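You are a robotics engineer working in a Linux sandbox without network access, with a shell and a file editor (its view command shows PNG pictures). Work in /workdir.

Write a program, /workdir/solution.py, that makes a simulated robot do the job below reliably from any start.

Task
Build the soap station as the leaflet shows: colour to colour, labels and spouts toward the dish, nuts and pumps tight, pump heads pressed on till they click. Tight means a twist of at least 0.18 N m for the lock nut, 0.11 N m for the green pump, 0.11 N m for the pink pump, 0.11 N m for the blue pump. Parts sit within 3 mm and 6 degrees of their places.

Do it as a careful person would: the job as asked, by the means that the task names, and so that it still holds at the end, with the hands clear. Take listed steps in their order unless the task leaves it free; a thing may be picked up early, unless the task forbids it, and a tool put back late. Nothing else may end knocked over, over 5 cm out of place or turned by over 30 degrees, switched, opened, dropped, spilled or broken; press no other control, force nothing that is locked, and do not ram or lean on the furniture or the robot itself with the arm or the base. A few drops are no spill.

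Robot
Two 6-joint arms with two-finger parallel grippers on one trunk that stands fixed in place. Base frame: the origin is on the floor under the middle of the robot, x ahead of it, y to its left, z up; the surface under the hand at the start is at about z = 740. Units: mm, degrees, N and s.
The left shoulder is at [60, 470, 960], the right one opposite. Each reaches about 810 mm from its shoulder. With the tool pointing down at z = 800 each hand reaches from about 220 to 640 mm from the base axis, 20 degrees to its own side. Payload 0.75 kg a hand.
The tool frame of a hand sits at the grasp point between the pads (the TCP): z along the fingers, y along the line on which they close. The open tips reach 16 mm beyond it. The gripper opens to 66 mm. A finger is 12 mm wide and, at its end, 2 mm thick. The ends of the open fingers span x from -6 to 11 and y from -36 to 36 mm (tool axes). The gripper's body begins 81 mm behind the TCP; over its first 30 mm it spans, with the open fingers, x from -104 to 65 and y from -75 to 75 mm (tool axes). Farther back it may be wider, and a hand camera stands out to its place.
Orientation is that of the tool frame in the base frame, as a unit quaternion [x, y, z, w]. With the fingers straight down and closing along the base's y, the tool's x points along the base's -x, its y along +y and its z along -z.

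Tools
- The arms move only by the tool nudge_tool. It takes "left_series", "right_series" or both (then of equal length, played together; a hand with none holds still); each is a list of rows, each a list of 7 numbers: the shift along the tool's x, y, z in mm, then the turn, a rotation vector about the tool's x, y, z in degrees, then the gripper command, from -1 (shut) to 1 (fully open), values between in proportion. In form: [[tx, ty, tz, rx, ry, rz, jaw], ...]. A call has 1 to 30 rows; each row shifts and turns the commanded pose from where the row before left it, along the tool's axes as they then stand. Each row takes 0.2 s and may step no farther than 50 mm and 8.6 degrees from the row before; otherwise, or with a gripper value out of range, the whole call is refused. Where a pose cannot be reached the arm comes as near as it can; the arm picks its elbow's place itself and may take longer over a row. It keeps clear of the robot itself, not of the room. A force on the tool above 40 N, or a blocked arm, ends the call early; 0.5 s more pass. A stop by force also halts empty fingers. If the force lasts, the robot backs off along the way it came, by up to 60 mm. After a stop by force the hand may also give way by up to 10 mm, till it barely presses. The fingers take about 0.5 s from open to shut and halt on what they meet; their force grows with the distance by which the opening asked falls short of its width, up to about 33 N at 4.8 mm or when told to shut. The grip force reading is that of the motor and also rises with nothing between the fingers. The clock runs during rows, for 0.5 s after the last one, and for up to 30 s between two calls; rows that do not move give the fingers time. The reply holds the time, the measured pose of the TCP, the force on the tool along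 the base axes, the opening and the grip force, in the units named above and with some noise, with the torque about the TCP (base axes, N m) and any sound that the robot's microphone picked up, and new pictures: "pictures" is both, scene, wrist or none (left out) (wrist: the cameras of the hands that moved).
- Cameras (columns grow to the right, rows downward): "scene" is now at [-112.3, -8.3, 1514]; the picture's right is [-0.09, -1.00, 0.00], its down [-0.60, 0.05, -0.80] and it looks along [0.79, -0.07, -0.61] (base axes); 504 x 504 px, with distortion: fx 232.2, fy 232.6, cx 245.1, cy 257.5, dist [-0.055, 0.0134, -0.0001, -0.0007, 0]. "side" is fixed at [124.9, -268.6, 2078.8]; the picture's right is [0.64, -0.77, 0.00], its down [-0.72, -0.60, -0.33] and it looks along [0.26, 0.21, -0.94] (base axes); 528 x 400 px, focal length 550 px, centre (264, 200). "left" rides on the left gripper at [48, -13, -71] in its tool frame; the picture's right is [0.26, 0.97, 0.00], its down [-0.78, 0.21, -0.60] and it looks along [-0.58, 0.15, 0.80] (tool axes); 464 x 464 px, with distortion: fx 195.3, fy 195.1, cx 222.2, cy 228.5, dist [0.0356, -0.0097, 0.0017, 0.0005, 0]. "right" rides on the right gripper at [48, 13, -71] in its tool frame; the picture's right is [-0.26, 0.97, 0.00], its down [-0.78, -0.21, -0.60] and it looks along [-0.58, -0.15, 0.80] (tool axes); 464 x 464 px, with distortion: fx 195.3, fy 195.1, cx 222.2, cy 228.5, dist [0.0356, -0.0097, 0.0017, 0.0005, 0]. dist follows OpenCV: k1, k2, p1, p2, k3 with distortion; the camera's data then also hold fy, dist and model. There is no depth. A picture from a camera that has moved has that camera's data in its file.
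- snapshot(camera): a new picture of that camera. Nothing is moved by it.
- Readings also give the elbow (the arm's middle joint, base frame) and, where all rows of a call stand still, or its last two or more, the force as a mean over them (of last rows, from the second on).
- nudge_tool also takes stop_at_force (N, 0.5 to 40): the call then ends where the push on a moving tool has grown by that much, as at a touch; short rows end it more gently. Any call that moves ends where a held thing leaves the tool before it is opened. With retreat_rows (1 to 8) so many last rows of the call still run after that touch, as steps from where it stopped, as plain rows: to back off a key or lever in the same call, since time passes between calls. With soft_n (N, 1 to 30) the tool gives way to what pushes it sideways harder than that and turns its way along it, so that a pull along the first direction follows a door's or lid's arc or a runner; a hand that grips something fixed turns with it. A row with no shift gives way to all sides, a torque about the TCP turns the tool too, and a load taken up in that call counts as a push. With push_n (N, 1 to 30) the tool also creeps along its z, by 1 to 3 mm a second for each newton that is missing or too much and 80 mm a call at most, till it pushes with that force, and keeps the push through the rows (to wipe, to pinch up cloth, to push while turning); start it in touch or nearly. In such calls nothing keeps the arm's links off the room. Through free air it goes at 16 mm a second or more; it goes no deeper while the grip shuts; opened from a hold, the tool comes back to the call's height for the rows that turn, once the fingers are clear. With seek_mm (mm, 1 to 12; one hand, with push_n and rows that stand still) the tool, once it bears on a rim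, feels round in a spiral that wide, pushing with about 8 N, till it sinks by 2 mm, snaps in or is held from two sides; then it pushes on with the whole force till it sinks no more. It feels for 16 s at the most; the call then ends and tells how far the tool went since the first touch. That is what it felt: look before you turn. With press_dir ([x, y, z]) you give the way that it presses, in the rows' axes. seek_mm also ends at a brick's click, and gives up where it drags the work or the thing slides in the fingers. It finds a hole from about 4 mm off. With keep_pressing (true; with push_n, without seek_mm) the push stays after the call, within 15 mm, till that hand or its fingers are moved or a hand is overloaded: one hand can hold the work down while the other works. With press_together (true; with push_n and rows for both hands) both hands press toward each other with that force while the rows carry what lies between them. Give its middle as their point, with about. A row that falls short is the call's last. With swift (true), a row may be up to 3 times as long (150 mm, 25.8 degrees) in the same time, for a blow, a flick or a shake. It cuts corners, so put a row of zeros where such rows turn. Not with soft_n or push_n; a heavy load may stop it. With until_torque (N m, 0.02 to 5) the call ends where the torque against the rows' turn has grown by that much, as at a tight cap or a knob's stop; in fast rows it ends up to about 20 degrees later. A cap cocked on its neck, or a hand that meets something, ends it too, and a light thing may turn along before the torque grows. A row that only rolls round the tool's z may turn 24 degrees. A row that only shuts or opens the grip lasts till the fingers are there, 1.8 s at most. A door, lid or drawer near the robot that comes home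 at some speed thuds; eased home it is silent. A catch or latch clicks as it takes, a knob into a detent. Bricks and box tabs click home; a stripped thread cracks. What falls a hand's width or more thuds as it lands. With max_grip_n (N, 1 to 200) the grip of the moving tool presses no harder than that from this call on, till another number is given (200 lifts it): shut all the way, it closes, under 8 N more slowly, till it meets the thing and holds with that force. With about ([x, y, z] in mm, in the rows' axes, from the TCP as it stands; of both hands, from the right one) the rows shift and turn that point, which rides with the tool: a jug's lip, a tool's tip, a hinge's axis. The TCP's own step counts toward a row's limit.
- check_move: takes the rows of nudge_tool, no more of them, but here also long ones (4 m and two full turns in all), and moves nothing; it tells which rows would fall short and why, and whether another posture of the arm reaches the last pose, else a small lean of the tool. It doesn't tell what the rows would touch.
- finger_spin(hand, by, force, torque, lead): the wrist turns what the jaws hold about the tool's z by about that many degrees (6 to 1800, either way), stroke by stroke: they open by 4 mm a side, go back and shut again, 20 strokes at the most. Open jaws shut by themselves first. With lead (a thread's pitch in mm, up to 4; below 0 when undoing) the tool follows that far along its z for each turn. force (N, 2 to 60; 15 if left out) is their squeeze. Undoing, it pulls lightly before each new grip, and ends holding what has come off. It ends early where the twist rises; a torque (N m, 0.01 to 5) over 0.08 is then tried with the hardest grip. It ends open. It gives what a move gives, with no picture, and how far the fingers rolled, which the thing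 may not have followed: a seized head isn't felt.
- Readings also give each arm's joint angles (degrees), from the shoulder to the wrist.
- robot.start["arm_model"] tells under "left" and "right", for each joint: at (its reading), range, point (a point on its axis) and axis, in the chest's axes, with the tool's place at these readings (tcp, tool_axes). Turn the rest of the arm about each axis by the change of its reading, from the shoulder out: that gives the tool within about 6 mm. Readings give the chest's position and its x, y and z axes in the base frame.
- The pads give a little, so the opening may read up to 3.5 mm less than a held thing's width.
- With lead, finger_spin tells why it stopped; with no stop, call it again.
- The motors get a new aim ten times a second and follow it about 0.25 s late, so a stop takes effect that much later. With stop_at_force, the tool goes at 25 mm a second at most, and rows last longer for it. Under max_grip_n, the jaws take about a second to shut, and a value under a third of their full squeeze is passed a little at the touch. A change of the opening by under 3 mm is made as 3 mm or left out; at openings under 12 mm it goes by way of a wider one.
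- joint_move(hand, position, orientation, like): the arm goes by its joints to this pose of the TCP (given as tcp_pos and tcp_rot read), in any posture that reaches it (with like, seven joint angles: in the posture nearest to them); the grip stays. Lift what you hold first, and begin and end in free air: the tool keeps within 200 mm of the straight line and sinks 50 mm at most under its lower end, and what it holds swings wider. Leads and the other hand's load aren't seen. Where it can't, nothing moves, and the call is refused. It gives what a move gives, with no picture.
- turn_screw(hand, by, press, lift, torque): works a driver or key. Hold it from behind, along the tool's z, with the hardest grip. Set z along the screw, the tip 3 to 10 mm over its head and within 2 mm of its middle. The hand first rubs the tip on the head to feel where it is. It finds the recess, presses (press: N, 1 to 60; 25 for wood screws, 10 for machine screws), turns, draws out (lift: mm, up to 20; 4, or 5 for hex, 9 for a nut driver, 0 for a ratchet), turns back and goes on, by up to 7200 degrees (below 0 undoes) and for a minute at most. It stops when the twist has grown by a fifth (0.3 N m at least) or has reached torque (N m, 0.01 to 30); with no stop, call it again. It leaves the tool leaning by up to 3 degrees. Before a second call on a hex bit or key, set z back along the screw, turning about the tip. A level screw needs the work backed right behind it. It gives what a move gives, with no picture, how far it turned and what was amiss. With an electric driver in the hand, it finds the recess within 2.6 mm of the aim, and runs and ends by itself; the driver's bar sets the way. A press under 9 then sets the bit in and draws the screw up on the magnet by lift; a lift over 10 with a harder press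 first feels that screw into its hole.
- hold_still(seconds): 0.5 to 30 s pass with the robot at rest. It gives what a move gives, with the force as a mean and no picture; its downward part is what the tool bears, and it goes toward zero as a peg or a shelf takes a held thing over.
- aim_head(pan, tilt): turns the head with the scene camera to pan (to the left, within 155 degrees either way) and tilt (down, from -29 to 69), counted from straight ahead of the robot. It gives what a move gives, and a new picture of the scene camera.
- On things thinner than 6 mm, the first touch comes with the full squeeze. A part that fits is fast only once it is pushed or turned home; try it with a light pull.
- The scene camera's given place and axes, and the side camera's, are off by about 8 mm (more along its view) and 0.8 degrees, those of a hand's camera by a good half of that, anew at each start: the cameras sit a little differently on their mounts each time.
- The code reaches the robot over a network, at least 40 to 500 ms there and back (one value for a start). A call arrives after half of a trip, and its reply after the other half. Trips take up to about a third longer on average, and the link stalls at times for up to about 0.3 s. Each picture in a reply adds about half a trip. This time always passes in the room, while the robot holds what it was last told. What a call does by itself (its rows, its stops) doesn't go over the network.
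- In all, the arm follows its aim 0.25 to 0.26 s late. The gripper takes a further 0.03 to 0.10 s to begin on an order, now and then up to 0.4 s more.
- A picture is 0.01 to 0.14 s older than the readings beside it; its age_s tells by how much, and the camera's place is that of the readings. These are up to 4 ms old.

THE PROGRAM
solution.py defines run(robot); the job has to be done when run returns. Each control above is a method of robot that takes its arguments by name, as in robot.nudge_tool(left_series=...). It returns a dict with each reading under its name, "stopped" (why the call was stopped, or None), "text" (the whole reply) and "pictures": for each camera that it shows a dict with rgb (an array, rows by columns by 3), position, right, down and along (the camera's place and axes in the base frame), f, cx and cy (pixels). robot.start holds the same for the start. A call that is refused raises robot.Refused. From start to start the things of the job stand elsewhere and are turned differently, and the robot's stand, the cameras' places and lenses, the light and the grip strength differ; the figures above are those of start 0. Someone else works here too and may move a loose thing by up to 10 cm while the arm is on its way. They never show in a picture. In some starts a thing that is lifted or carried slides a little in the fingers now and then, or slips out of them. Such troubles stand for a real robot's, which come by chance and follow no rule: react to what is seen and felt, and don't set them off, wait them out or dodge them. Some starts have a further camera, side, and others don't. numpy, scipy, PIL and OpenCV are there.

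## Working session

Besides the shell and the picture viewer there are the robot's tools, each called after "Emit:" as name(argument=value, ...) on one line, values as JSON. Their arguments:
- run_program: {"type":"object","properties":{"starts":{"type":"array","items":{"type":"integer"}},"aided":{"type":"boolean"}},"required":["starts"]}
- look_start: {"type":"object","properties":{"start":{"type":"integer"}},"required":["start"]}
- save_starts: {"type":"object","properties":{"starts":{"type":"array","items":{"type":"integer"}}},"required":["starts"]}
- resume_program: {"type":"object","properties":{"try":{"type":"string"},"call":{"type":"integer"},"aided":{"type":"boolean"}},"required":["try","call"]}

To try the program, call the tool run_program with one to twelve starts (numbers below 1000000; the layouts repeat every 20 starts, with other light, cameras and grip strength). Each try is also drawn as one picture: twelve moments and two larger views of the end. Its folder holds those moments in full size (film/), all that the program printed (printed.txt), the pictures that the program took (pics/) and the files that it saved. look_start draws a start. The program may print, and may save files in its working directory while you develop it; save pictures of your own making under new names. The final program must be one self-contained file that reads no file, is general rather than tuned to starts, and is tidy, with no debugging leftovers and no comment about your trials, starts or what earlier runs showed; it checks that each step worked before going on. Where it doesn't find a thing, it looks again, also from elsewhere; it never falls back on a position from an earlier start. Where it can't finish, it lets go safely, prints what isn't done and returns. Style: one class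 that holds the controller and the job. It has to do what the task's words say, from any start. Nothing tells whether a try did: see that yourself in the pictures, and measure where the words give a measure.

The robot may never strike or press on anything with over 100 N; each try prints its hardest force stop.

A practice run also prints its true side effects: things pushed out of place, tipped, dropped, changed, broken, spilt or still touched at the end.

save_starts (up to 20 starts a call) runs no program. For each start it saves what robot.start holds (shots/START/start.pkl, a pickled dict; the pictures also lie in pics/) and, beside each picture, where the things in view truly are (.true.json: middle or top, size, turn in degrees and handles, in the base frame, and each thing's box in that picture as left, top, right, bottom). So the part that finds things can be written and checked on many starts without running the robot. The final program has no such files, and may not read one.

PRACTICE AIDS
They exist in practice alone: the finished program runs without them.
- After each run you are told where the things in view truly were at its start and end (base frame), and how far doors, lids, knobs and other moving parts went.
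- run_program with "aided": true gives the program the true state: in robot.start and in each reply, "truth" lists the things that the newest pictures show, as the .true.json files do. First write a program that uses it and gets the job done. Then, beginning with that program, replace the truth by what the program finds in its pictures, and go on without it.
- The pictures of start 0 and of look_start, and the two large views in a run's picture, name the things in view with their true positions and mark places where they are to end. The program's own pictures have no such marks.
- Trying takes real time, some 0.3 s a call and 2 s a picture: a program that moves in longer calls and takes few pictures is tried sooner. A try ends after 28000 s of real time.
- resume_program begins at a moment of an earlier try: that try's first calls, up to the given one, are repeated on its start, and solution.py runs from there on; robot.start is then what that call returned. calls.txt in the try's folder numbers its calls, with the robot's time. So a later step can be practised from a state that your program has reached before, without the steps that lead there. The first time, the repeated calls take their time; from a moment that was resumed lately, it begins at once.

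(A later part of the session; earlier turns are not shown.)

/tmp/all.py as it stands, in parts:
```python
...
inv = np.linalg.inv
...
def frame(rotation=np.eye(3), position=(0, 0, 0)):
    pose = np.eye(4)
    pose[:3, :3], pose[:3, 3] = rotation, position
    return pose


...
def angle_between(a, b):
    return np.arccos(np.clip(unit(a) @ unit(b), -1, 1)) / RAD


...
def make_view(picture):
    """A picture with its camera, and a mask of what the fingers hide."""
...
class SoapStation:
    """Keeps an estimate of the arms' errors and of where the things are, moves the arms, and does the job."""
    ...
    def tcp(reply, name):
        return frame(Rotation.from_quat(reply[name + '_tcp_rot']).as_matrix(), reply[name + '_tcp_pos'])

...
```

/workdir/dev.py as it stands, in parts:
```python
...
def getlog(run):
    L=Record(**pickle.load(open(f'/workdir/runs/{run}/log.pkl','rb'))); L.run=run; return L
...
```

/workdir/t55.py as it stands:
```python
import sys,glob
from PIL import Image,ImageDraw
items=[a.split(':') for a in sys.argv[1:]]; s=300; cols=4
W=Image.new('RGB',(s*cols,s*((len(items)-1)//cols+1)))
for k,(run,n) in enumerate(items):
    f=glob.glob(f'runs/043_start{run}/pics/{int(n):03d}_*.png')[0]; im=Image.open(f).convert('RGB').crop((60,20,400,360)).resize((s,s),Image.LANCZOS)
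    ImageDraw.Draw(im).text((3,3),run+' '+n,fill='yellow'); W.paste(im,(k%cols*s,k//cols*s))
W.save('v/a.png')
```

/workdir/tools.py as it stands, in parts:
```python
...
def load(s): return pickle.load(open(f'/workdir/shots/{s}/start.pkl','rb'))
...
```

Emit:
run_program(starts=[300,302,303,304,308,309,310,311,316,317,318,319])

```text
start 300: the program ran to its end; ended at 1778 s after 787 calls; force stops 0; side effects: none; picture: runs/045_start300/film.png
truly, at the start (base frame, mm): soap station stand middle [522.0, 2.0, 800.0], turned 177.0 degrees; drip dish middle [488.0, -204.0, 752.0], turned -4.0 degrees; drip grid middle [484.0, -279.0, 754.0], turned -4.0 degrees; lock bar middle [529.0, -354.0, 760.0], turned -4.0 degrees; green pump bottle middle [562.0, 201.0, 800.0], turned -90.0 degrees; pink pump bottle middle [562.0, 349.0, 800.0], turned -90.0 degrees; blue pump bottle middle [562.0, 275.0, 800.0], turned -90.0 degrees; lock nut middle [608.0, -217.0, 753.0], turned -94.0 degrees; lock nut middle [603.0, -284.0, 753.0], turned -94.0 degrees; green pump middle [490.0, 275.0, 802.0], turned -90.0 degrees; green pump head middle [417.0, 200.0, 753.0], turned -25.0 degrees; pink pump middle [490.0, 201.0, 802.0], turned -90.0 degrees; pink pump head middle [417.0, 274.0, 753.0], turned -25.0 degrees; blue pump middle [490.0, 349.0, 802.0], turned -90.0 degrees; blue pump head middle [417.0, 348.0, 753.0], turned -25.0 degrees; pump bottle tray middle [526.0, 275.0, 779.0], turned -90.0 degrees
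truly, at the end (base frame, mm): soap station stand middle [423.0, 25.0, 800.0], turned 85.0 degrees; drip dish middle [456.0, 22.0, 760.0], turned 85.0 degrees; drip grid middle [455.0, 22.0, 766.0], turned -95.0 degrees; lock bar middle [388.0, 29.0, 841.0], turned -95.0 degrees; green pump bottle middle [383.0, -28.0, 808.0], turned 87.0 degrees; pink pump bottle middle [388.0, 28.0, 808.0], turned 84.0 degrees; blue pump bottle middle [393.0, 85.0, 808.0], turned 86.0 degrees; lock nut middle [379.0, -77.0, 855.0], turned -73.0 degrees; lock nut middle [397.0, 134.0, 855.0], turned 1.0 degrees; green pump middle [383.0, -28.0, 833.0], turned -153.0 degrees; green pump head middle [404.0, -30.0, 885.0], turned 85.0 degrees; pink pump middle [388.0, 28.0, 833.0], turned -109.0 degrees; pink pump head middle [409.0, 26.0, 885.0], turned 85.0 degrees; blue pump middle [393.0, 85.0, 833.0], turned -124.0 degrees; blue pump head middle [414.0, 85.0, 885.0], turned 87.0 degrees; pump bottle tray middle [525.0, 276.0, 779.0], turned -90.0 degrees
The soap station is built.

start 302: the program ran to its end; ended at 1612 s after 758 calls; force stops 0; side effects: none; picture: runs/045_start302/film.png
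truly, at the start (base frame, mm): soap station stand middle [485.0, 81.0, 800.0], turned 13.0 degrees; drip dish middle [423.0, -100.0, 752.0], turned 0.0 degrees; drip grid middle [423.0, -175.0, 754.0], turned 0.0 degrees; lock bar middle [473.0, -246.0, 760.0], turned 0.0 degrees; green pump bottle middle [512.0, 301.0, 800.0], turned -90.0 degrees; pink pump bottle middle [554.0, 454.0, 800.0], turned 177.0 degrees; blue pump bottle middle [512.0, 375.0, 800.0], turned -90.0 degrees; lock nut middle [543.0, -104.0, 753.0], turned -90.0 degrees; lock nut middle [529.0, -171.0, 753.0], turned 36.0 degrees; green pump middle [440.0, 375.0, 802.0], turned -90.0 degrees; green pump head middle [367.0, 300.0, 753.0], turned -25.0 degrees; pink pump middle [440.0, 301.0, 802.0], turned -90.0 degrees; pink pump head middle [367.0, 374.0, 753.0], turned -25.0 degrees; blue pump middle [568.0, 382.0, 759.0], turned 73.0 degrees; blue pump head middle [367.0, 448.0, 753.0], turned -25.0 degrees; soap stand tray middle [473.0, -174.0, 748.0], turned -90.0 degrees
truly, at the end (base frame, mm): soap station stand middle [384.0, 77.0, 800.0], turned 73.0 degrees; drip dish middle [416.0, 67.0, 760.0], turned 73.0 degrees; drip grid middle [416.0, 68.0, 766.0], turned 73.0 degrees; lock bar middle [350.0, 88.0, 841.0], turned -108.0 degrees; green pump bottle middle [333.0, 33.0, 808.0], turned 73.0 degrees; pink pump bottle middle [351.0, 87.0, 808.0], turned 73.0 degrees; blue pump bottle middle [367.0, 142.0, 808.0], turned 71.0 degrees; lock nut middle [319.0, -14.0, 855.0], turned -97.0 degrees; lock nut middle [382.0, 189.0, 855.0], turned 95.0 degrees; green pump middle [333.0, 33.0, 833.0], turned -154.0 degrees; green pump head middle [353.0, 26.0, 885.0], turned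 71.0 degrees; pink pump middle [351.0, 87.0, 833.0], turned -121.0 degrees; pink pump head middle [371.0, 81.0, 885.0], turned 72.0 degrees; blue pump middle [367.0, 142.0, 833.0], turned -39.0 degrees; blue pump head middle [388.0, 136.0, 884.0], turned 73.0 degrees; pump bottle tray middle [477.0, 375.0, 779.0], turned -90.0 degrees
The soap station is built.

start 303: the program ran to its end; ended at 1803 s after 842 calls; force stops 0; side effects: none; picture: runs/045_start303/film.png
truly, at the start (base frame, mm): soap station stand middle [581.0, 72.0, 800.0], turned -2.0 degrees; drip dish middle [526.0, -150.0, 752.0], turned 0.0 degrees; drip grid middle [526.0, -225.0, 754.0], turned 0.0 degrees; lock bar middle [576.0, -297.0, 760.0], turned 0.0 degrees; green pump bottle middle [612.0, 251.0, 800.0], turned -90.0 degrees; pink pump bottle middle [633.0, 401.0, 800.0], turned -176.0 degrees; blue pump bottle middle [612.0, 325.0, 800.0], turned -90.0 degrees; lock nut middle [646.0, -155.0, 753.0], turned -90.0 degrees; lock nut middle [652.0, -205.0, 753.0], turned -132.0 degrees; green pump middle [540.0, 325.0, 802.0], turned -90.0 degrees; green pump head middle [467.0, 250.0, 753.0], turned -25.0 degrees; pink pump middle [540.0, 251.0, 802.0], turned -90.0 degrees; pink pump head middle [467.0, 324.0, 753.0], turned -25.0 degrees; blue pump middle [540.0, 399.0, 802.0], turned -90.0 degrees; blue pump head middle [467.0, 398.0, 753.0], turned -25.0 degrees; pump bottle tray middle [576.0, 325.0, 779.0], turned -90.0 degrees
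truly, at the end (base frame, mm): soap station stand middle [488.0, 80.0, 800.0], turned 85.0 degrees; drip dish middle [521.0, 76.0, 760.0], turned 85.0 degrees; drip grid middle [521.0, 76.0, 766.0], turned 85.0 degrees; lock bar middle [454.0, 84.0, 841.0], turned 85.0 degrees; green pump bottle middle [447.0, 27.0, 808.0], turned 86.0 degrees; pink pump bottle middle [453.0, 83.0, 808.0], turned 84.0 degrees; blue pump bottle middle [458.0, 140.0, 808.0], turned 83.0 degrees; lock nut middle [443.0, -22.0, 855.0], turned -68.0 degrees; lock nut middle [463.0, 189.0, 855.0], turned -91.0 degrees; green pump middle [447.0, 27.0, 833.0], turned -170.0 degrees; green pump head middle [468.0, 24.0, 886.0], turned 84.0 degrees; pink pump middle [453.0, 83.0, 833.0], turned -134.0 degrees; pink pump head middle [474.0, 81.0, 885.0], turned 85.0 degrees; blue pump middle [458.0, 140.0, 833.0], turned -113.0 degrees; blue pump head middle [479.0, 138.0, 886.0], turned 85.0 degrees; pump bottle tray middle [574.0, 326.0, 779.0], turned -90.0 degrees
The soap station is built.

start 304: the program ran to its end; ended at 1545 s after 705 calls; force stops 0; side effects: none; picture: runs/045_start304/film.png
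truly, at the start (base frame, mm): soap station stand middle [436.0, 143.0, 800.0], turned 26.0 degrees; drip dish middle [376.0, -50.0, 752.0], turned 0.0 degrees; drip grid middle [376.0, -125.0, 754.0], turned 0.0 degrees; lock bar middle [426.0, -197.0, 760.0], turned 0.0 degrees; green pump bottle middle [462.0, 351.0, 800.0], turned -90.0 degrees; pink pump bottle middle [462.0, 499.0, 800.0], turned -90.0 degrees; blue pump bottle middle [462.0, 425.0, 800.0], turned -90.0 degrees; lock nut middle [516.0, -58.0, 753.0], turned 120.0 degrees; lock nut middle [496.0, -123.0, 753.0], turned -90.0 degrees; green pump middle [390.0, 425.0, 802.0], turned -90.0 degrees; green pump head middle [317.0, 350.0, 753.0], turned -25.0 degrees; pink pump middle [390.0, 351.0, 802.0], turned -90.0 degrees; pink pump head middle [317.0, 424.0, 753.0], turned -25.0 degrees; blue pump middle [390.0, 499.0, 802.0], turned -90.0 degrees; blue pump head middle [317.0, 498.0, 753.0], turned -25.0 degrees; pump bottle tray middle [426.0, 425.0, 779.0], turned -90.0 degrees
truly, at the end (base frame, mm): soap station stand middle [341.0, 141.0, 800.0], turned -95.0 degrees; drip dish middle [307.0, 144.0, 760.0], turned 85.0 degrees; drip grid middle [308.0, 144.0, 766.0], turned 85.0 degrees; lock bar middle [375.0, 137.0, 841.0], turned 85.0 degrees; green pump bottle middle [380.0, 194.0, 808.0], turned -95.0 degrees; pink pump bottle middle [376.0, 137.0, 808.0], turned -95.0 degrees; blue pump bottle middle [371.0, 81.0, 808.0], turned -94.0 degrees; lock nut middle [385.0, 243.0, 855.0], turned 5.0 degrees; lock nut middle [366.0, 32.0, 855.0], turned -101.0 degrees; green pump middle [380.0, 194.0, 833.0], turned -141.0 degrees; green pump head middle [359.0, 195.0, 886.0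], turned -93.0 degrees; pink pump middle [376.0, 137.0, 833.0], turned -124.0 degrees; pink pump head middle [355.0, 138.0, 885.0], turned -94.0 degrees; blue pump middle [371.0, 81.0, 833.0], turned -153.0 degrees; blue pump head middle [350.0, 84.0, 885.0], turned -97.0 degrees; pump bottle tray middle [424.0, 427.0, 779.0], turned -90.0 degrees
The soap station is built.

start 308: the program ran to its end; ended at 3338 s after 1446 calls; force stops 0; side effects: none; picture: runs/045_start308/film.png
truly, at the start (base frame, mm): soap station stand middle [602.0, 104.0, 800.0], turned 124.0 degrees; drip dish middle [526.0, -100.0, 752.0], turned 0.0 degrees; drip grid middle [526.0, -175.0, 754.0], turned 0.0 degrees; lock bar middle [576.0, -247.0, 760.0], turned 0.0 degrees; green pump bottle middle [612.0, 301.0, 800.0], turned -90.0 degrees; pink pump bottle middle [612.0, 449.0, 800.0], turned -90.0 degrees; blue pump bottle middle [628.0, 367.0, 800.0], turned -157.0 degrees; lock nut middle [668.0, -108.0, 753.0], turned -26.0 degrees; lock nut middle [655.0, -189.0, 753.0], turned -76.0 degrees; green pump middle [540.0, 375.0, 802.0], turned -90.0 degrees; green pump head middle [467.0, 300.0, 753.0], turned -25.0 degrees; pink pump middle [540.0, 301.0, 802.0], turned -90.0 degrees; pink pump head middle [467.0, 374.0, 753.0], turned -25.0 degrees; blue pump middle [540.0, 449.0, 802.0], turned -90.0 degrees; blue pump head middle [467.0, 448.0, 753.0], turned -25.0 degrees; soap stand tray middle [576.0, -175.0, 748.0], turned -90.0 degrees
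truly, at the end (base frame, mm): soap station stand middle [472.0, 139.0, 800.0], turned 87.0 degrees; drip dish middle [505.0, 137.0, 760.0], turned 88.0 degrees; drip grid middle [504.0, 137.0, 766.0], turned 88.0 degrees; lock bar middle [437.0, 141.0, 841.0], turned 87.0 degrees; green pump bottle middle [434.0, 83.0, 808.0], turned 88.0 degrees; pink pump bottle middle [436.0, 141.0, 808.0], turned 87.0 degrees; blue pump bottle middle [439.0, 197.0, 808.0], turned 86.0 degrees; lock nut middle [432.0, 35.0, 855.0], turned 27.0 degrees; lock nut middle [442.0, 246.0, 855.0], turned -174.0 degrees; green pump middle [434.0, 83.0, 833.0], turned -122.0 degrees; green pump head middle [455.0, 83.0, 885.0], turned 90.0 degrees; pink pump middle [436.0, 141.0, 833.0], turned -122.0 degrees; pink pump head middle [458.0, 139.0, 885.0], turned 86.0 degrees; blue pump middle [439.0, 197.0, 833.0], turned -115.0 degrees; blue pump head middle [461.0, 196.0, 885.0], turned 87.0 degrees; pump bottle tray middle [575.0, 375.0, 779.0], turned -90.0 degrees
The soap station is built.

start 309: the program ran to its end; ended at 1810 s after 766 calls; force stops 0; side effects: none; picture: runs/045_start309/film.png
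truly, at the start (base frame, mm): soap station stand middle [441.0, 12.0, 800.0], turned 101.0 degrees; drip dish middle [376.0, -200.0, 752.0], turned 0.0 degrees; drip grid middle [376.0, -275.0, 754.0], turned 0.0 degrees; lock bar middle [426.0, -347.0, 760.0], turned 0.0 degrees; green pump bottle middle [462.0, 201.0, 800.0], turned -90.0 degrees; pink pump bottle middle [462.0, 349.0, 800.0], turned -90.0 degrees; blue pump bottle middle [462.0, 275.0, 800.0], turned -90.0 degrees; lock nut middle [496.0, -205.0, 753.0], turned -90.0 degrees; lock nut middle [496.0, -273.0, 753.0], turned -90.0 degrees; green pump middle [390.0, 275.0, 802.0], turned -90.0 degrees; green pump head middle [317.0, 200.0, 753.0], turned -25.0 degrees; pink pump middle [390.0, 201.0, 802.0], turned -90.0 degrees; pink pump head middle [317.0, 274.0, 753.0], turned -25.0 degrees; blue pump middle [390.0, 349.0, 802.0], turned -90.0 degrees; blue pump head middle [317.0, 348.0, 753.0], turned -25.0 degrees; pump bottle tray middle [426.0, 275.0, 779.0], turned -90.0 degrees
truly, at the end (base frame, mm): soap station stand middle [330.0, 30.0, 800.0], turned 83.0 degrees; drip dish middle [363.0, 27.0, 760.0], turned 83.0 degrees; drip grid middle [362.0, 27.0, 766.0], turned -97.0 degrees; lock bar middle [295.0, 35.0, 841.0], turned 83.0 degrees; green pump bottle middle [288.0, -22.0, 808.0], turned 84.0 degrees; pink pump bottle middle [295.0, 34.0, 808.0], turned 83.0 degrees; blue pump bottle middle [302.0, 91.0, 808.0], turned 84.0 degrees; lock nut middle [283.0, -71.0, 855.0], turned -68.0 degrees; lock nut middle [307.0, 140.0, 855.0], turned -115.0 degrees; green pump middle [288.0, -22.0, 833.0], turned -125.0 degrees; green pump head middle [309.0, -24.0, 886.0], turned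 83.0 degrees; pink pump middle [295.0, 34.0, 833.0], turned -112.0 degrees; pink pump head middle [316.0, 31.0, 885.0], turned 83.0 degrees; blue pump middle [302.0, 91.0, 833.0], turned -126.0 degrees; blue pump head middle [323.0, 89.0, 885.0], turned 83.0 degrees; pump bottle tray middle [426.0, 275.0, 779.0], turned -90.0 degrees
The soap station is built.

start 310: the program ran to its end; ended at 1495 s after 662 calls; force stops 0; side effects: none; picture: runs/045_start310/film.png
truly, at the start (base frame, mm): soap station stand middle [353.0, 145.0, 800.0], turned -99.0 degrees; drip dish middle [326.0, -50.0, 752.0], turned 0.0 degrees; drip grid middle [326.0, -125.0, 754.0], turned 0.0 degrees; lock bar middle [376.0, -197.0, 760.0], turned 0.0 degrees; green pump bottle middle [412.0, 351.0, 800.0], turned -90.0 degrees; pink pump bottle middle [425.0, 509.0, 800.0], turned 85.0 degrees; blue pump bottle middle [412.0, 425.0, 800.0], turned -90.0 degrees; lock nut middle [446.0, -55.0, 753.0], turned -90.0 degrees; lock nut middle [446.0, -123.0, 753.0], turned -90.0 degrees; green pump middle [340.0, 425.0, 802.0], turned -90.0 degrees; green pump head middle [267.0, 350.0, 753.0], turned -25.0 degrees; pink pump middle [340.0, 351.0, 802.0], turned -90.0 degrees; pink pump head middle [267.0, 424.0, 753.0], turned -25.0 degrees; blue pump middle [340.0, 499.0, 802.0], turned -90.0 degrees; blue pump head middle [267.0, 498.0, 753.0], turned -25.0 degrees; soap stand tray middle [376.0, -125.0, 748.0], turned -90.0 degrees
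truly, at the end (base frame, mm): soap station stand middle [347.0, 146.0, 800.0], turned -106.0 degrees; drip dish middle [315.0, 155.0, 760.0], turned -106.0 degrees; drip grid middle [316.0, 156.0, 766.0], turned 74.0 degrees; lock bar middle [381.0, 136.0, 841.0], turned -106.0 degrees; green pump bottle middle [397.0, 191.0, 808.0], turned -106.0 degrees; pink pump bottle middle [381.0, 136.0, 808.0], turned -106.0 degrees; blue pump bottle middle [366.0, 82.0, 808.0], turned -106.0 degrees; lock nut middle [352.0, 34.0, 855.0], turned -109.0 degrees; lock nut middle [409.0, 238.0, 855.0], turned -155.0 degrees; green pump middle [397.0, 191.0, 833.0], turned -133.0 degrees; green pump head middle [376.0, 196.0, 886.0], turned -106.0 degrees; pink pump middle [381.0, 136.0, 833.0], turned -119.0 degrees; pink pump head middle [360.0, 141.0, 885.0], turned -104.0 degrees; blue pump middle [366.0, 82.0, 833.0], turned -150.0 degrees; blue pump head middle [346.0, 87.0, 885.0], turned -106.0 degrees; pump bottle tray middle [388.0, 425.0, 779.0], turned -89.0 degrees
The soap station is built.

start 311: the program ran to its end; ended at 1621 s after 659 calls; force stops 0; side effects: ss nut1 is still touched; picture: runs/045_start311/film.png
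truly, at the start (base frame, mm): soap station stand middle [572.0, 84.0, 800.0], turned -89.0 degrees; drip dish middle [526.0, -100.0, 752.0], turned 0.0 degrees; drip grid middle [539.0, -171.0, 754.0], turned -4.0 degrees; lock bar middle [576.0, -247.0, 760.0], turned 0.0 degrees; green pump bottle middle [612.0, 301.0, 800.0], turned -90.0 degrees; pink pump bottle middle [612.0, 449.0, 800.0], turned -90.0 degrees; blue pump bottle middle [639.0, 372.0, 800.0], turned 116.0 degrees; lock nut middle [646.0, -105.0, 753.0], turned -90.0 degrees; lock nut middle [646.0, -173.0, 753.0], turned -90.0 degrees; green pump middle [566.0, 357.0, 759.0], turned -124.0 degrees; green pump head middle [467.0, 300.0, 753.0], turned -25.0 degrees; pink pump middle [540.0, 301.0, 802.0], turned -90.0 degrees; pink pump head middle [467.0, 374.0, 753.0], turned -25.0 degrees; blue pump middle [540.0, 449.0, 802.0], turned -90.0 degrees; blue pump head middle [467.0, 448.0, 753.0], turned -25.0 degrees; blue pyjama top middle [604.0, -679.0, 775.0], its own corners (two of the hem, then the upper outer ends) [[628.0, -739.0, 741.0], [581.0, -688.0, 741.0], [615.0, -573.0, 741.0], [643.0, -654.0, 741.0]], the middle of its top edge [626.0, -663.0, 817.0], 17% lying open
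truly, at the end (base frame, mm): soap station stand middle [558.0, 86.0, 800.0], turned 131.0 degrees; drip dish middle [584.0, 108.0, 760.0], turned 131.0 degrees; drip grid middle [584.0, 107.0, 766.0], turned 131.0 degrees; lock bar middle [532.0, 62.0, 841.0], turned 131.0 degrees; green pump bottle middle [569.0, 20.0, 808.0], turned 131.0 degrees; pink pump bottle middle [531.0, 63.0, 808.0], turned 131.0 degrees; blue pump bottle middle [495.0, 106.0, 808.0], turned 132.0 degrees; lock nut middle [601.0, -17.0, 862.0], turned 24.0 degrees; lock nut middle [394.0, 81.0, 931.0], turned -133.0 degrees; green pump middle [549.0, 382.0, 759.0], turned 124.0 degrees; green pump head middle [467.0, 300.0, 753.0], turned -25.0 degrees; pink pump middle [540.0, 301.0, 802.0], turned -90.0 degrees; pink pump head middle [467.0, 374.0, 753.0], turned -25.0 degrees; blue pump middle [540.0, 449.0, 802.0], turned -90.0 degrees; blue pump head middle [467.0, 448.0, 753.0], turned -25.0 degrees; soap stand tray middle [576.0, -175.0, 748.0], turned -90.0 degrees
Stopped: the nut 2 was tried too often
The hands could not be cleared: the nut 2 cannot be moved to a better place
Not done: put nut 2, screw nut 1, screw nut 2, put pink pump, screw pink pump, put blue pump, screw blue pump, put green pump, screw green pump, put green head, press green head, put pink head, press pink head, put blue head, press blue head, turn green head, turn pink head, turn blue head.

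start 316: the program ran to its end; ended at 2228 s after 847 calls; force stops 0; side effects: none; picture: runs/045_start316/film.png
truly, at the start (base frame, mm): soap station stand middle [425.0, 105.0, 800.0], turned -18.0 degrees; drip dish middle [376.0, -50.0, 752.0], turned 0.0 degrees; drip grid middle [376.0, -125.0, 754.0], turned 0.0 degrees; lock bar middle [426.0, -197.0, 760.0], turned 0.0 degrees; green pump bottle middle [462.0, 351.0, 800.0], turned -90.0 degrees; pink pump bottle middle [480.0, 504.0, 800.0], turned 129.0 degrees; blue pump bottle middle [443.0, 417.0, 800.0], turned 176.0 degrees; lock nut middle [500.0, -40.0, 753.0], turned -154.0 degrees; lock nut middle [483.0, -142.0, 753.0], turned -36.0 degrees; green pump middle [390.0, 425.0, 802.0], turned -90.0 degrees; green pump head middle [317.0, 350.0, 753.0], turned -25.0 degrees; pink pump middle [390.0, 351.0, 802.0], turned -90.0 degrees; pink pump head middle [317.0, 424.0, 753.0], turned -25.0 degrees; blue pump middle [501.0, 428.0, 759.0], turned 70.0 degrees; blue pump head middle [317.0, 498.0, 753.0], turned -25.0 degrees; pump bottle tray middle [426.0, 425.0, 779.0], turned -90.0 degrees
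truly, at the end (base frame, mm): soap station stand middle [344.0, 130.0, 800.0], turned -90.0 degrees; drip dish middle [311.0, 129.0, 760.0], turned 90.0 degrees; drip grid middle [312.0, 130.0, 766.0], turned 90.0 degrees; lock bar middle [379.0, 130.0, 841.0], turned -90.0 degrees; green pump bottle middle [379.0, 187.0, 808.0], turned -88.0 degrees; pink pump bottle middle [379.0, 130.0, 808.0], turned -89.0 degrees; blue pump bottle middle [379.0, 73.0, 808.0], turned -90.0 degrees; lock nut middle [379.0, 236.0, 855.0], turned -103.0 degrees; lock nut middle [379.0, 24.0, 855.0], turned -29.0 degrees; green pump middle [379.0, 187.0, 833.0], turned -117.0 degrees; green pump head middle [358.0, 187.0, 885.0], turned -91.0 degrees; pink pump middle [379.0, 130.0, 833.0], turned -105.0 degrees; pink pump head middle [358.0, 130.0, 885.0], turned -90.0 degrees; blue pump middle [379.0, 73.0, 833.0], turned -152.0 degrees; blue pump head middle [358.0, 73.0, 885.0], turned -90.0 degrees; pump bottle tray middle [426.0, 425.0, 779.0], turned -90.0 degrees
The soap station is built.

start 317: the program ran to its end; ended at 1856 s after 816 calls; force stops 0; side effects: none; picture: runs/045_start317/film.png
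truly, at the start (base frame, mm): soap station stand middle [561.0, 53.0, 800.0], turned 73.0 degrees; drip dish middle [476.0, -150.0, 752.0], turned 0.0 degrees; drip grid middle [476.0, -225.0, 754.0], turned 0.0 degrees; lock bar middle [526.0, -297.0, 760.0], turned 0.0 degrees; green pump bottle middle [562.0, 251.0, 800.0], turned -90.0 degrees; pink pump bottle middle [562.0, 399.0, 800.0], turned -90.0 degrees; blue pump bottle middle [562.0, 325.0, 800.0], turned -90.0 degrees; lock nut middle [579.0, -129.0, 753.0], turned -13.0 degrees; lock nut middle [596.0, -223.0, 753.0], turned -90.0 degrees; green pump middle [490.0, 325.0, 802.0], turned -90.0 degrees; green pump head middle [417.0, 250.0, 753.0], turned -25.0 degrees; pink pump middle [490.0, 251.0, 802.0], turned -90.0 degrees; pink pump head middle [417.0, 324.0, 753.0], turned -25.0 degrees; blue pump middle [490.0, 399.0, 802.0], turned -90.0 degrees; blue pump head middle [417.0, 398.0, 753.0], turned -25.0 degrees; pump bottle tray middle [526.0, 325.0, 779.0], turned -90.0 degrees
truly, at the end (base frame, mm): soap station stand middle [430.0, 31.0, 800.0], turned 82.0 degrees; drip dish middle [464.0, 26.0, 760.0], turned 82.0 degrees; drip grid middle [464.0, 26.0, 766.0], turned 82.0 degrees; lock bar middle [395.0, 36.0, 841.0], turned -98.0 degrees; green pump bottle middle [387.0, -20.0, 808.0], turned 81.0 degrees; pink pump bottle middle [395.0, 36.0, 808.0], turned 82.0 degrees; blue pump bottle middle [404.0, 92.0, 808.0], turned 80.0 degrees; lock nut middle [380.0, -69.0, 855.0], turned -74.0 degrees; lock nut middle [410.0, 141.0, 855.0], turned -26.0 degrees; green pump middle [387.0, -20.0, 833.0], turned -81.0 degrees; green pump head middle [408.0, -22.0, 885.0], turned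 83.0 degrees; pink pump middle [395.0, 36.0, 833.0], turned -139.0 degrees; pink pump head middle [416.0, 33.0, 885.0], turned 82.0 degrees; blue pump middle [404.0, 92.0, 833.0], turned -129.0 degrees; blue pump head middle [424.0, 90.0, 887.0], turned 83.0 degrees; pump bottle tray middle [526.0, 326.0, 779.0], turned -91.0 degrees
The soap station is built.

start 318: the program ran to its end; ended at 1948 s after 822 calls; force stops 0; side effects: none; picture: runs/045_start318/film.png
truly, at the start (base frame, mm): soap station stand middle [494.0, 58.0, 800.0], turned 12.0 degrees; drip dish middle [426.0, -150.0, 752.0], turned 0.0 degrees; drip grid middle [426.0, -225.0, 754.0], turned 0.0 degrees; lock bar middle [476.0, -297.0, 760.0], turned 0.0 degrees; green pump bottle middle [512.0, 251.0, 800.0], turned -90.0 degrees; pink pump bottle middle [512.0, 399.0, 800.0], turned -90.0 degrees; blue pump bottle middle [512.0, 325.0, 800.0], turned -90.0 degrees; lock nut middle [564.0, -176.0, 753.0], turned -87.0 degrees; lock nut middle [524.0, -228.0, 753.0], turned 5.0 degrees; green pump middle [440.0, 325.0, 802.0], turned -90.0 degrees; green pump head middle [367.0, 250.0, 753.0], turned -25.0 degrees; pink pump middle [440.0, 251.0, 802.0], turned -90.0 degrees; pink pump head middle [367.0, 324.0, 753.0], turned -25.0 degrees; blue pump middle [440.0, 399.0, 802.0], turned -90.0 degrees; blue pump head middle [367.0, 398.0, 753.0], turned -25.0 degrees; pump bottle tray middle [476.0, 325.0, 779.0], turned -90.0 degrees
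truly, at the end (base frame, mm): soap station stand middle [384.0, 88.0, 800.0], turned 81.0 degrees; drip dish middle [418.0, 83.0, 760.0], turned 81.0 degrees; drip grid middle [418.0, 82.0, 766.0], turned -99.0 degrees; lock bar middle [350.0, 93.0, 841.0], turned -99.0 degrees; green pump bottle middle [341.0, 37.0, 808.0], turned 81.0 degrees; pink pump bottle middle [350.0, 93.0, 808.0], turned 80.0 degrees; blue pump bottle middle [358.0, 149.0, 808.0], turned 82.0 degrees; lock nut middle [365.0, 198.0, 855.0], turned -22.0 degrees; lock nut middle [334.0, -12.0, 855.0], turned 24.0 degrees; green pump middle [341.0, 37.0, 833.0], turned -128.0 degrees; green pump head middle [362.0, 34.0, 885.0], turned 82.0 degrees; pink pump middle [350.0, 93.0, 833.0], turned -114.0 degrees; pink pump head middle [371.0, 90.0, 885.0], turned 81.0 degrees; blue pump middle [358.0, 149.0, 833.0], turned -127.0 degrees; blue pump head middle [379.0, 145.0, 886.0], turned 81.0 degrees; pump bottle tray middle [474.0, 329.0, 779.0], turned -91.0 degrees
The soap station is built.

start 319: the program ran to its end; ended at 1763 s after 772 calls; force stops 0; side effects: none; picture: runs/045_start319/film.png
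truly, at the start (base frame, mm): soap station stand middle [445.0, 39.0, 800.0], turned -172.0 degrees; drip dish middle [389.0, -153.0, 752.0], turned -7.0 degrees; drip grid middle [380.0, -227.0, 754.0], turned -7.0 degrees; lock bar middle [420.0, -305.0, 760.0], turned -7.0 degrees; green pump bottle middle [462.0, 251.0, 800.0], turned -90.0 degrees; pink pump bottle middle [462.0, 399.0, 800.0], turned -90.0 degrees; blue pump bottle middle [479.0, 317.0, 800.0], turned 171.0 degrees; lock nut middle [508.0, -173.0, 753.0], turned -97.0 degrees; lock nut middle [485.0, -245.0, 753.0], turned -71.0 degrees; green pump middle [412.0, 323.0, 759.0], turned 132.0 degrees; green pump head middle [317.0, 250.0, 753.0], turned -25.0 degrees; pink pump middle [390.0, 251.0, 802.0], turned -90.0 degrees; pink pump head middle [317.0, 324.0, 753.0], turned -25.0 degrees; blue pump middle [390.0, 399.0, 802.0], turned -90.0 degrees; blue pump head middle [317.0, 398.0, 753.0], turned -25.0 degrees; pump bottle tray middle [426.0, 325.0, 779.0], turned -90.0 degrees
truly, at the end (base frame, mm): soap station stand middle [333.0, 59.0, 800.0], turned 88.0 degrees; drip dish middle [367.0, 58.0, 760.0], turned 88.0 degrees; drip grid middle [367.0, 57.0, 766.0], turned 88.0 degrees; lock bar middle [298.0, 61.0, 841.0], turned 88.0 degrees; green pump bottle middle [297.0, 4.0, 808.0], turned 88.0 degrees; pink pump bottle middle [299.0, 61.0, 808.0], turned 88.0 degrees; blue pump bottle middle [300.0, 118.0, 808.0], turned 86.0 degrees; lock nut middle [294.0, -45.0, 855.0], turned -119.0 degrees; lock nut middle [302.0, 166.0, 855.0], turned 59.0 degrees; green pump middle [297.0, 4.0, 833.0], turned -63.0 degrees; green pump head middle [318.0, 2.0, 885.0], turned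 86.0 degrees; pink pump middle [299.0, 61.0, 833.0], turned -124.0 degrees; pink pump head middle [320.0, 59.0, 886.0], turned 86.0 degrees; blue pump middle [300.0, 118.0, 833.0], turned -138.0 degrees; blue pump head middle [322.0, 117.0, 884.0], turned 87.0 degrees; pump bottle tray middle [426.0, 325.0, 779.0], turned -90.0 degrees
The soap station is built.
```

```bash
cd /workdir; cat > t56.py <<'EOF'
from replay import *
start=getlog('044_start291').start
mount={a:inv(SoapStation.tcp(start,a))@make_view(start['pictures'][a]).pose for a in('left','right')}
run=sys.argv[1]; out=[]
for f in sorted(glob.glob(f'runs/{run}/pics/*.json'),key=lambda f:int(f.split('/')[-1].split('_')[0])):
    n,a=f.split('/')[-1][:-5].split('_')[:2]
    if a not in mount or not int(sys.argv[2])<=int(n)<=int(sys.argv[3]): continue
    d=json.load(open(f)); cam=frame(np.array([d['right'],d['down'],d['along']]).T,d['position']); t=cam@inv(mount[a])
    out.append('%s%s %d,%d,%d t%d'%(n,a[0],*t[:3,3],angle_between(t[:3,2],-Z)))
print('; '.join(out))
EOF
python t56.py 045_start311 380 2000
```

```text
382l 611,449,847 t8; 384l 613,449,883 t8; 386l 448,128,897 t11; 388l 445,129,880 t11; 389l 445,129,879 t11; 390l 445,129,878 t11; 396l 446,127,898 t10; 397l 636,374,902 t9; 399l 636,373,875 t9; 402l 635,373,847 t9; 405l 637,372,850 t10; 407l 637,372,885 t10; 409l 439,186,900 t10; 411l 443,185,880 t10; 418l 444,184,899 t10; 419l 342,78,921 t37; 420l 477,176,950 t16; 421l 378,238,921 t32; 425r 541,-246,815 t40; 427r 539,-243,790 t39; 428r 541,-244,791 t40; 431r 541,-245,769 t40; 433r 541,-245,809 t40; 436r 442,93,891 t38; 438r 445,92,880 t40; 446r 443,91,888 t39; 448l 429,257,897 t37; 449l 480,174,944 t16; 450l 361,123,912 t34; 452r 641,-104,813 t40; 454r 638,-103,785 t40; 457r 638,-102,768 t40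; 459r 637,-102,796 t40; 460r 442,13,904 t39; 463r 442,15,883 t39; 465r 443,15,887 t40; 470r 441,13,914 t39; 472l 444,191,909 t8; 474l 444,188,886 t8; 477l 443,188,830 t8; 478l 443,189,829 t8; 486l 487,185,900 t8; 487l 488,151,944 t22; 488l 538,237,919 t30; 490r 640,-173,813 t29; 492r 637,-174,784 t29; 494r 640,-173,787 t30; 497r 639,-174,764 t29; 499r 640,-172,768 t30; 502r 640,-170,796 t30; 503r 599,-237,798 t31; 507r 601,-239,813 t30; 509r 570,-373,862 t37; 510r 556,-289,912 t18; 512l 488,186,912 t18; 514l 486,186,885 t18; 517l 485,187,827 t19; 519l 487,187,833 t18; 528l 490,109,899 t19; 530l 555,116,960 t18; 531l 555,233,931 t31; 533r 602,-247,814 t49; 535r 601,-246,785 t50; 538r 602,-246,764 t49; 540r 600,-250,761 t49; 542r 602,-249,793 t49; 544r 454,137,902 t49; 546r 454,137,880 t48; 548r 456,137,881 t49; 555r 454,139,884 t49; 556r 454,137,883 t48; 557r 455,138,884 t49; 567r 452,132,881 t55; 574r 453,133,881 t55; 575r 454,134,883 t55; 576r 452,133,880 t54; 583r 450,132,882 t55; 584r 449,131,880 t54; 586r 451,133,882 t55; 594r 452,131,880 t55; 595r 451,131,880 t54; 597r 451,133,885 t55; 607r 451,132,884 t55; 614r 449,129,880 t55; 616r 450,130,882 t55; 627l 541,143,964 t25; 628l 566,234,929 t32; 630r 540,-74,947 t26; 631r 452,-13,928 t27; 632r 400,65,908 t36; 639l 535,121,1012 t24; 640l 575,195,913 t28; 642r 551,-82,924 t32; 643r 469,-8,918 t27; 644r 433,64,878 t36; 651l 523,209,907 t35; 652l 504,170,994 t17; 654r 547,-97,922 t33; 655r 474,-19,903 t34; 656r 378,40,923 t35; 662l 555,118,946 t17; 663l 550,249,945 t30; 665r 549,-94,916 t34; 666r 497,-33,899 t31; 667r 444,20,924 t27; 674l 555,115,961 t18; 675l 560,194,908 t29; 677r 552,-66,894 t34; 678r 474,-15,941 t23; 679r 394,78,935 t32; 685l 544,115,998 t20; 686l 580,198,924 t27; 688r 533,-90,923 t33; 690r 447,-14,920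 t30; 691r 372,49,927 t39; 697l 547,101,972 t19; 698l 567,218,918 t32; 700r 543,-97,934 t34; 701r 468,-33,921 t33; 702r 409,52,933 t29; 708l 588,209,950 t26; 709l 540,122,975 t17; 712r 520,-77,901 t36; 713r 461,-6,927 t25; 714r 391,71,895 t38
```

View /workdir/runs/045_start311/film.png

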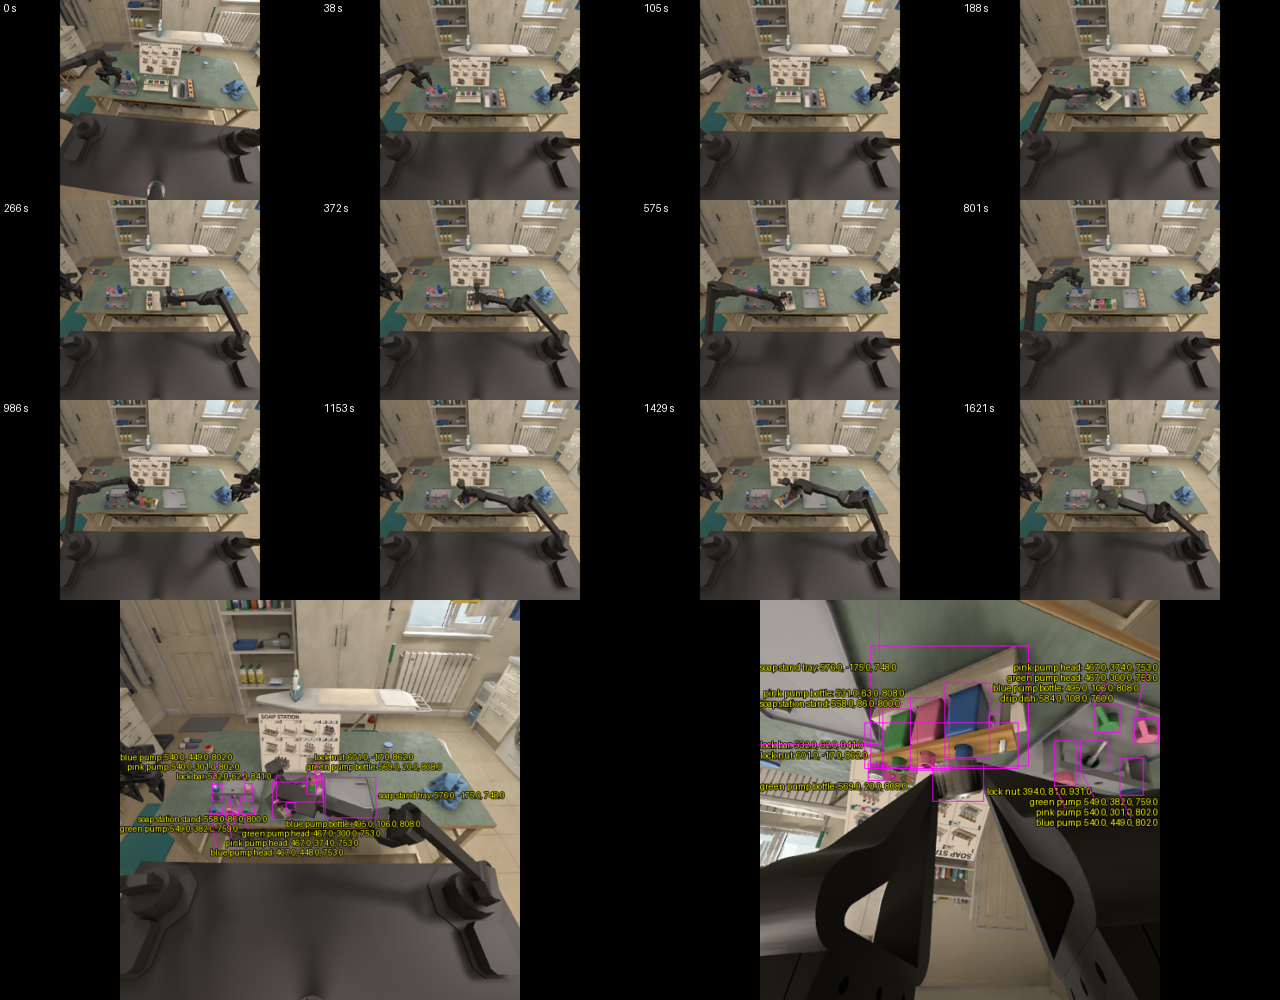

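```bash
cd /workdir && sed -i 's#runs/043_start{run}#runs/{run}#; s/crop((60,20,400,360))/crop((130,110,350,330))/' t55.py && python t55.py 045_start311:{540,542,546,548,555,557,567,576,586,597,607,616}; sed -n '520,545p' runs/045_start311/calls.txt | awk '{printf "%s:%s ",$1,$2}'
```

```text
520:1174.8 521:1175.7 522:1176.7 523:1177.8 524:1178.9 525:1180.7 526:1182.6 527:1184.4 528:1186.2 529:1187.5 530:1188.5 531:1189.5 532:1190.6 533:1191.7 534:1192.7 535:1194.2 536:1196.0 537:1197.7 538:1199.5 539:1201.1 540:1202.5 541:1203.6 542:1204.7 543:1205.8 544:1206.9 545:1207.9 
```

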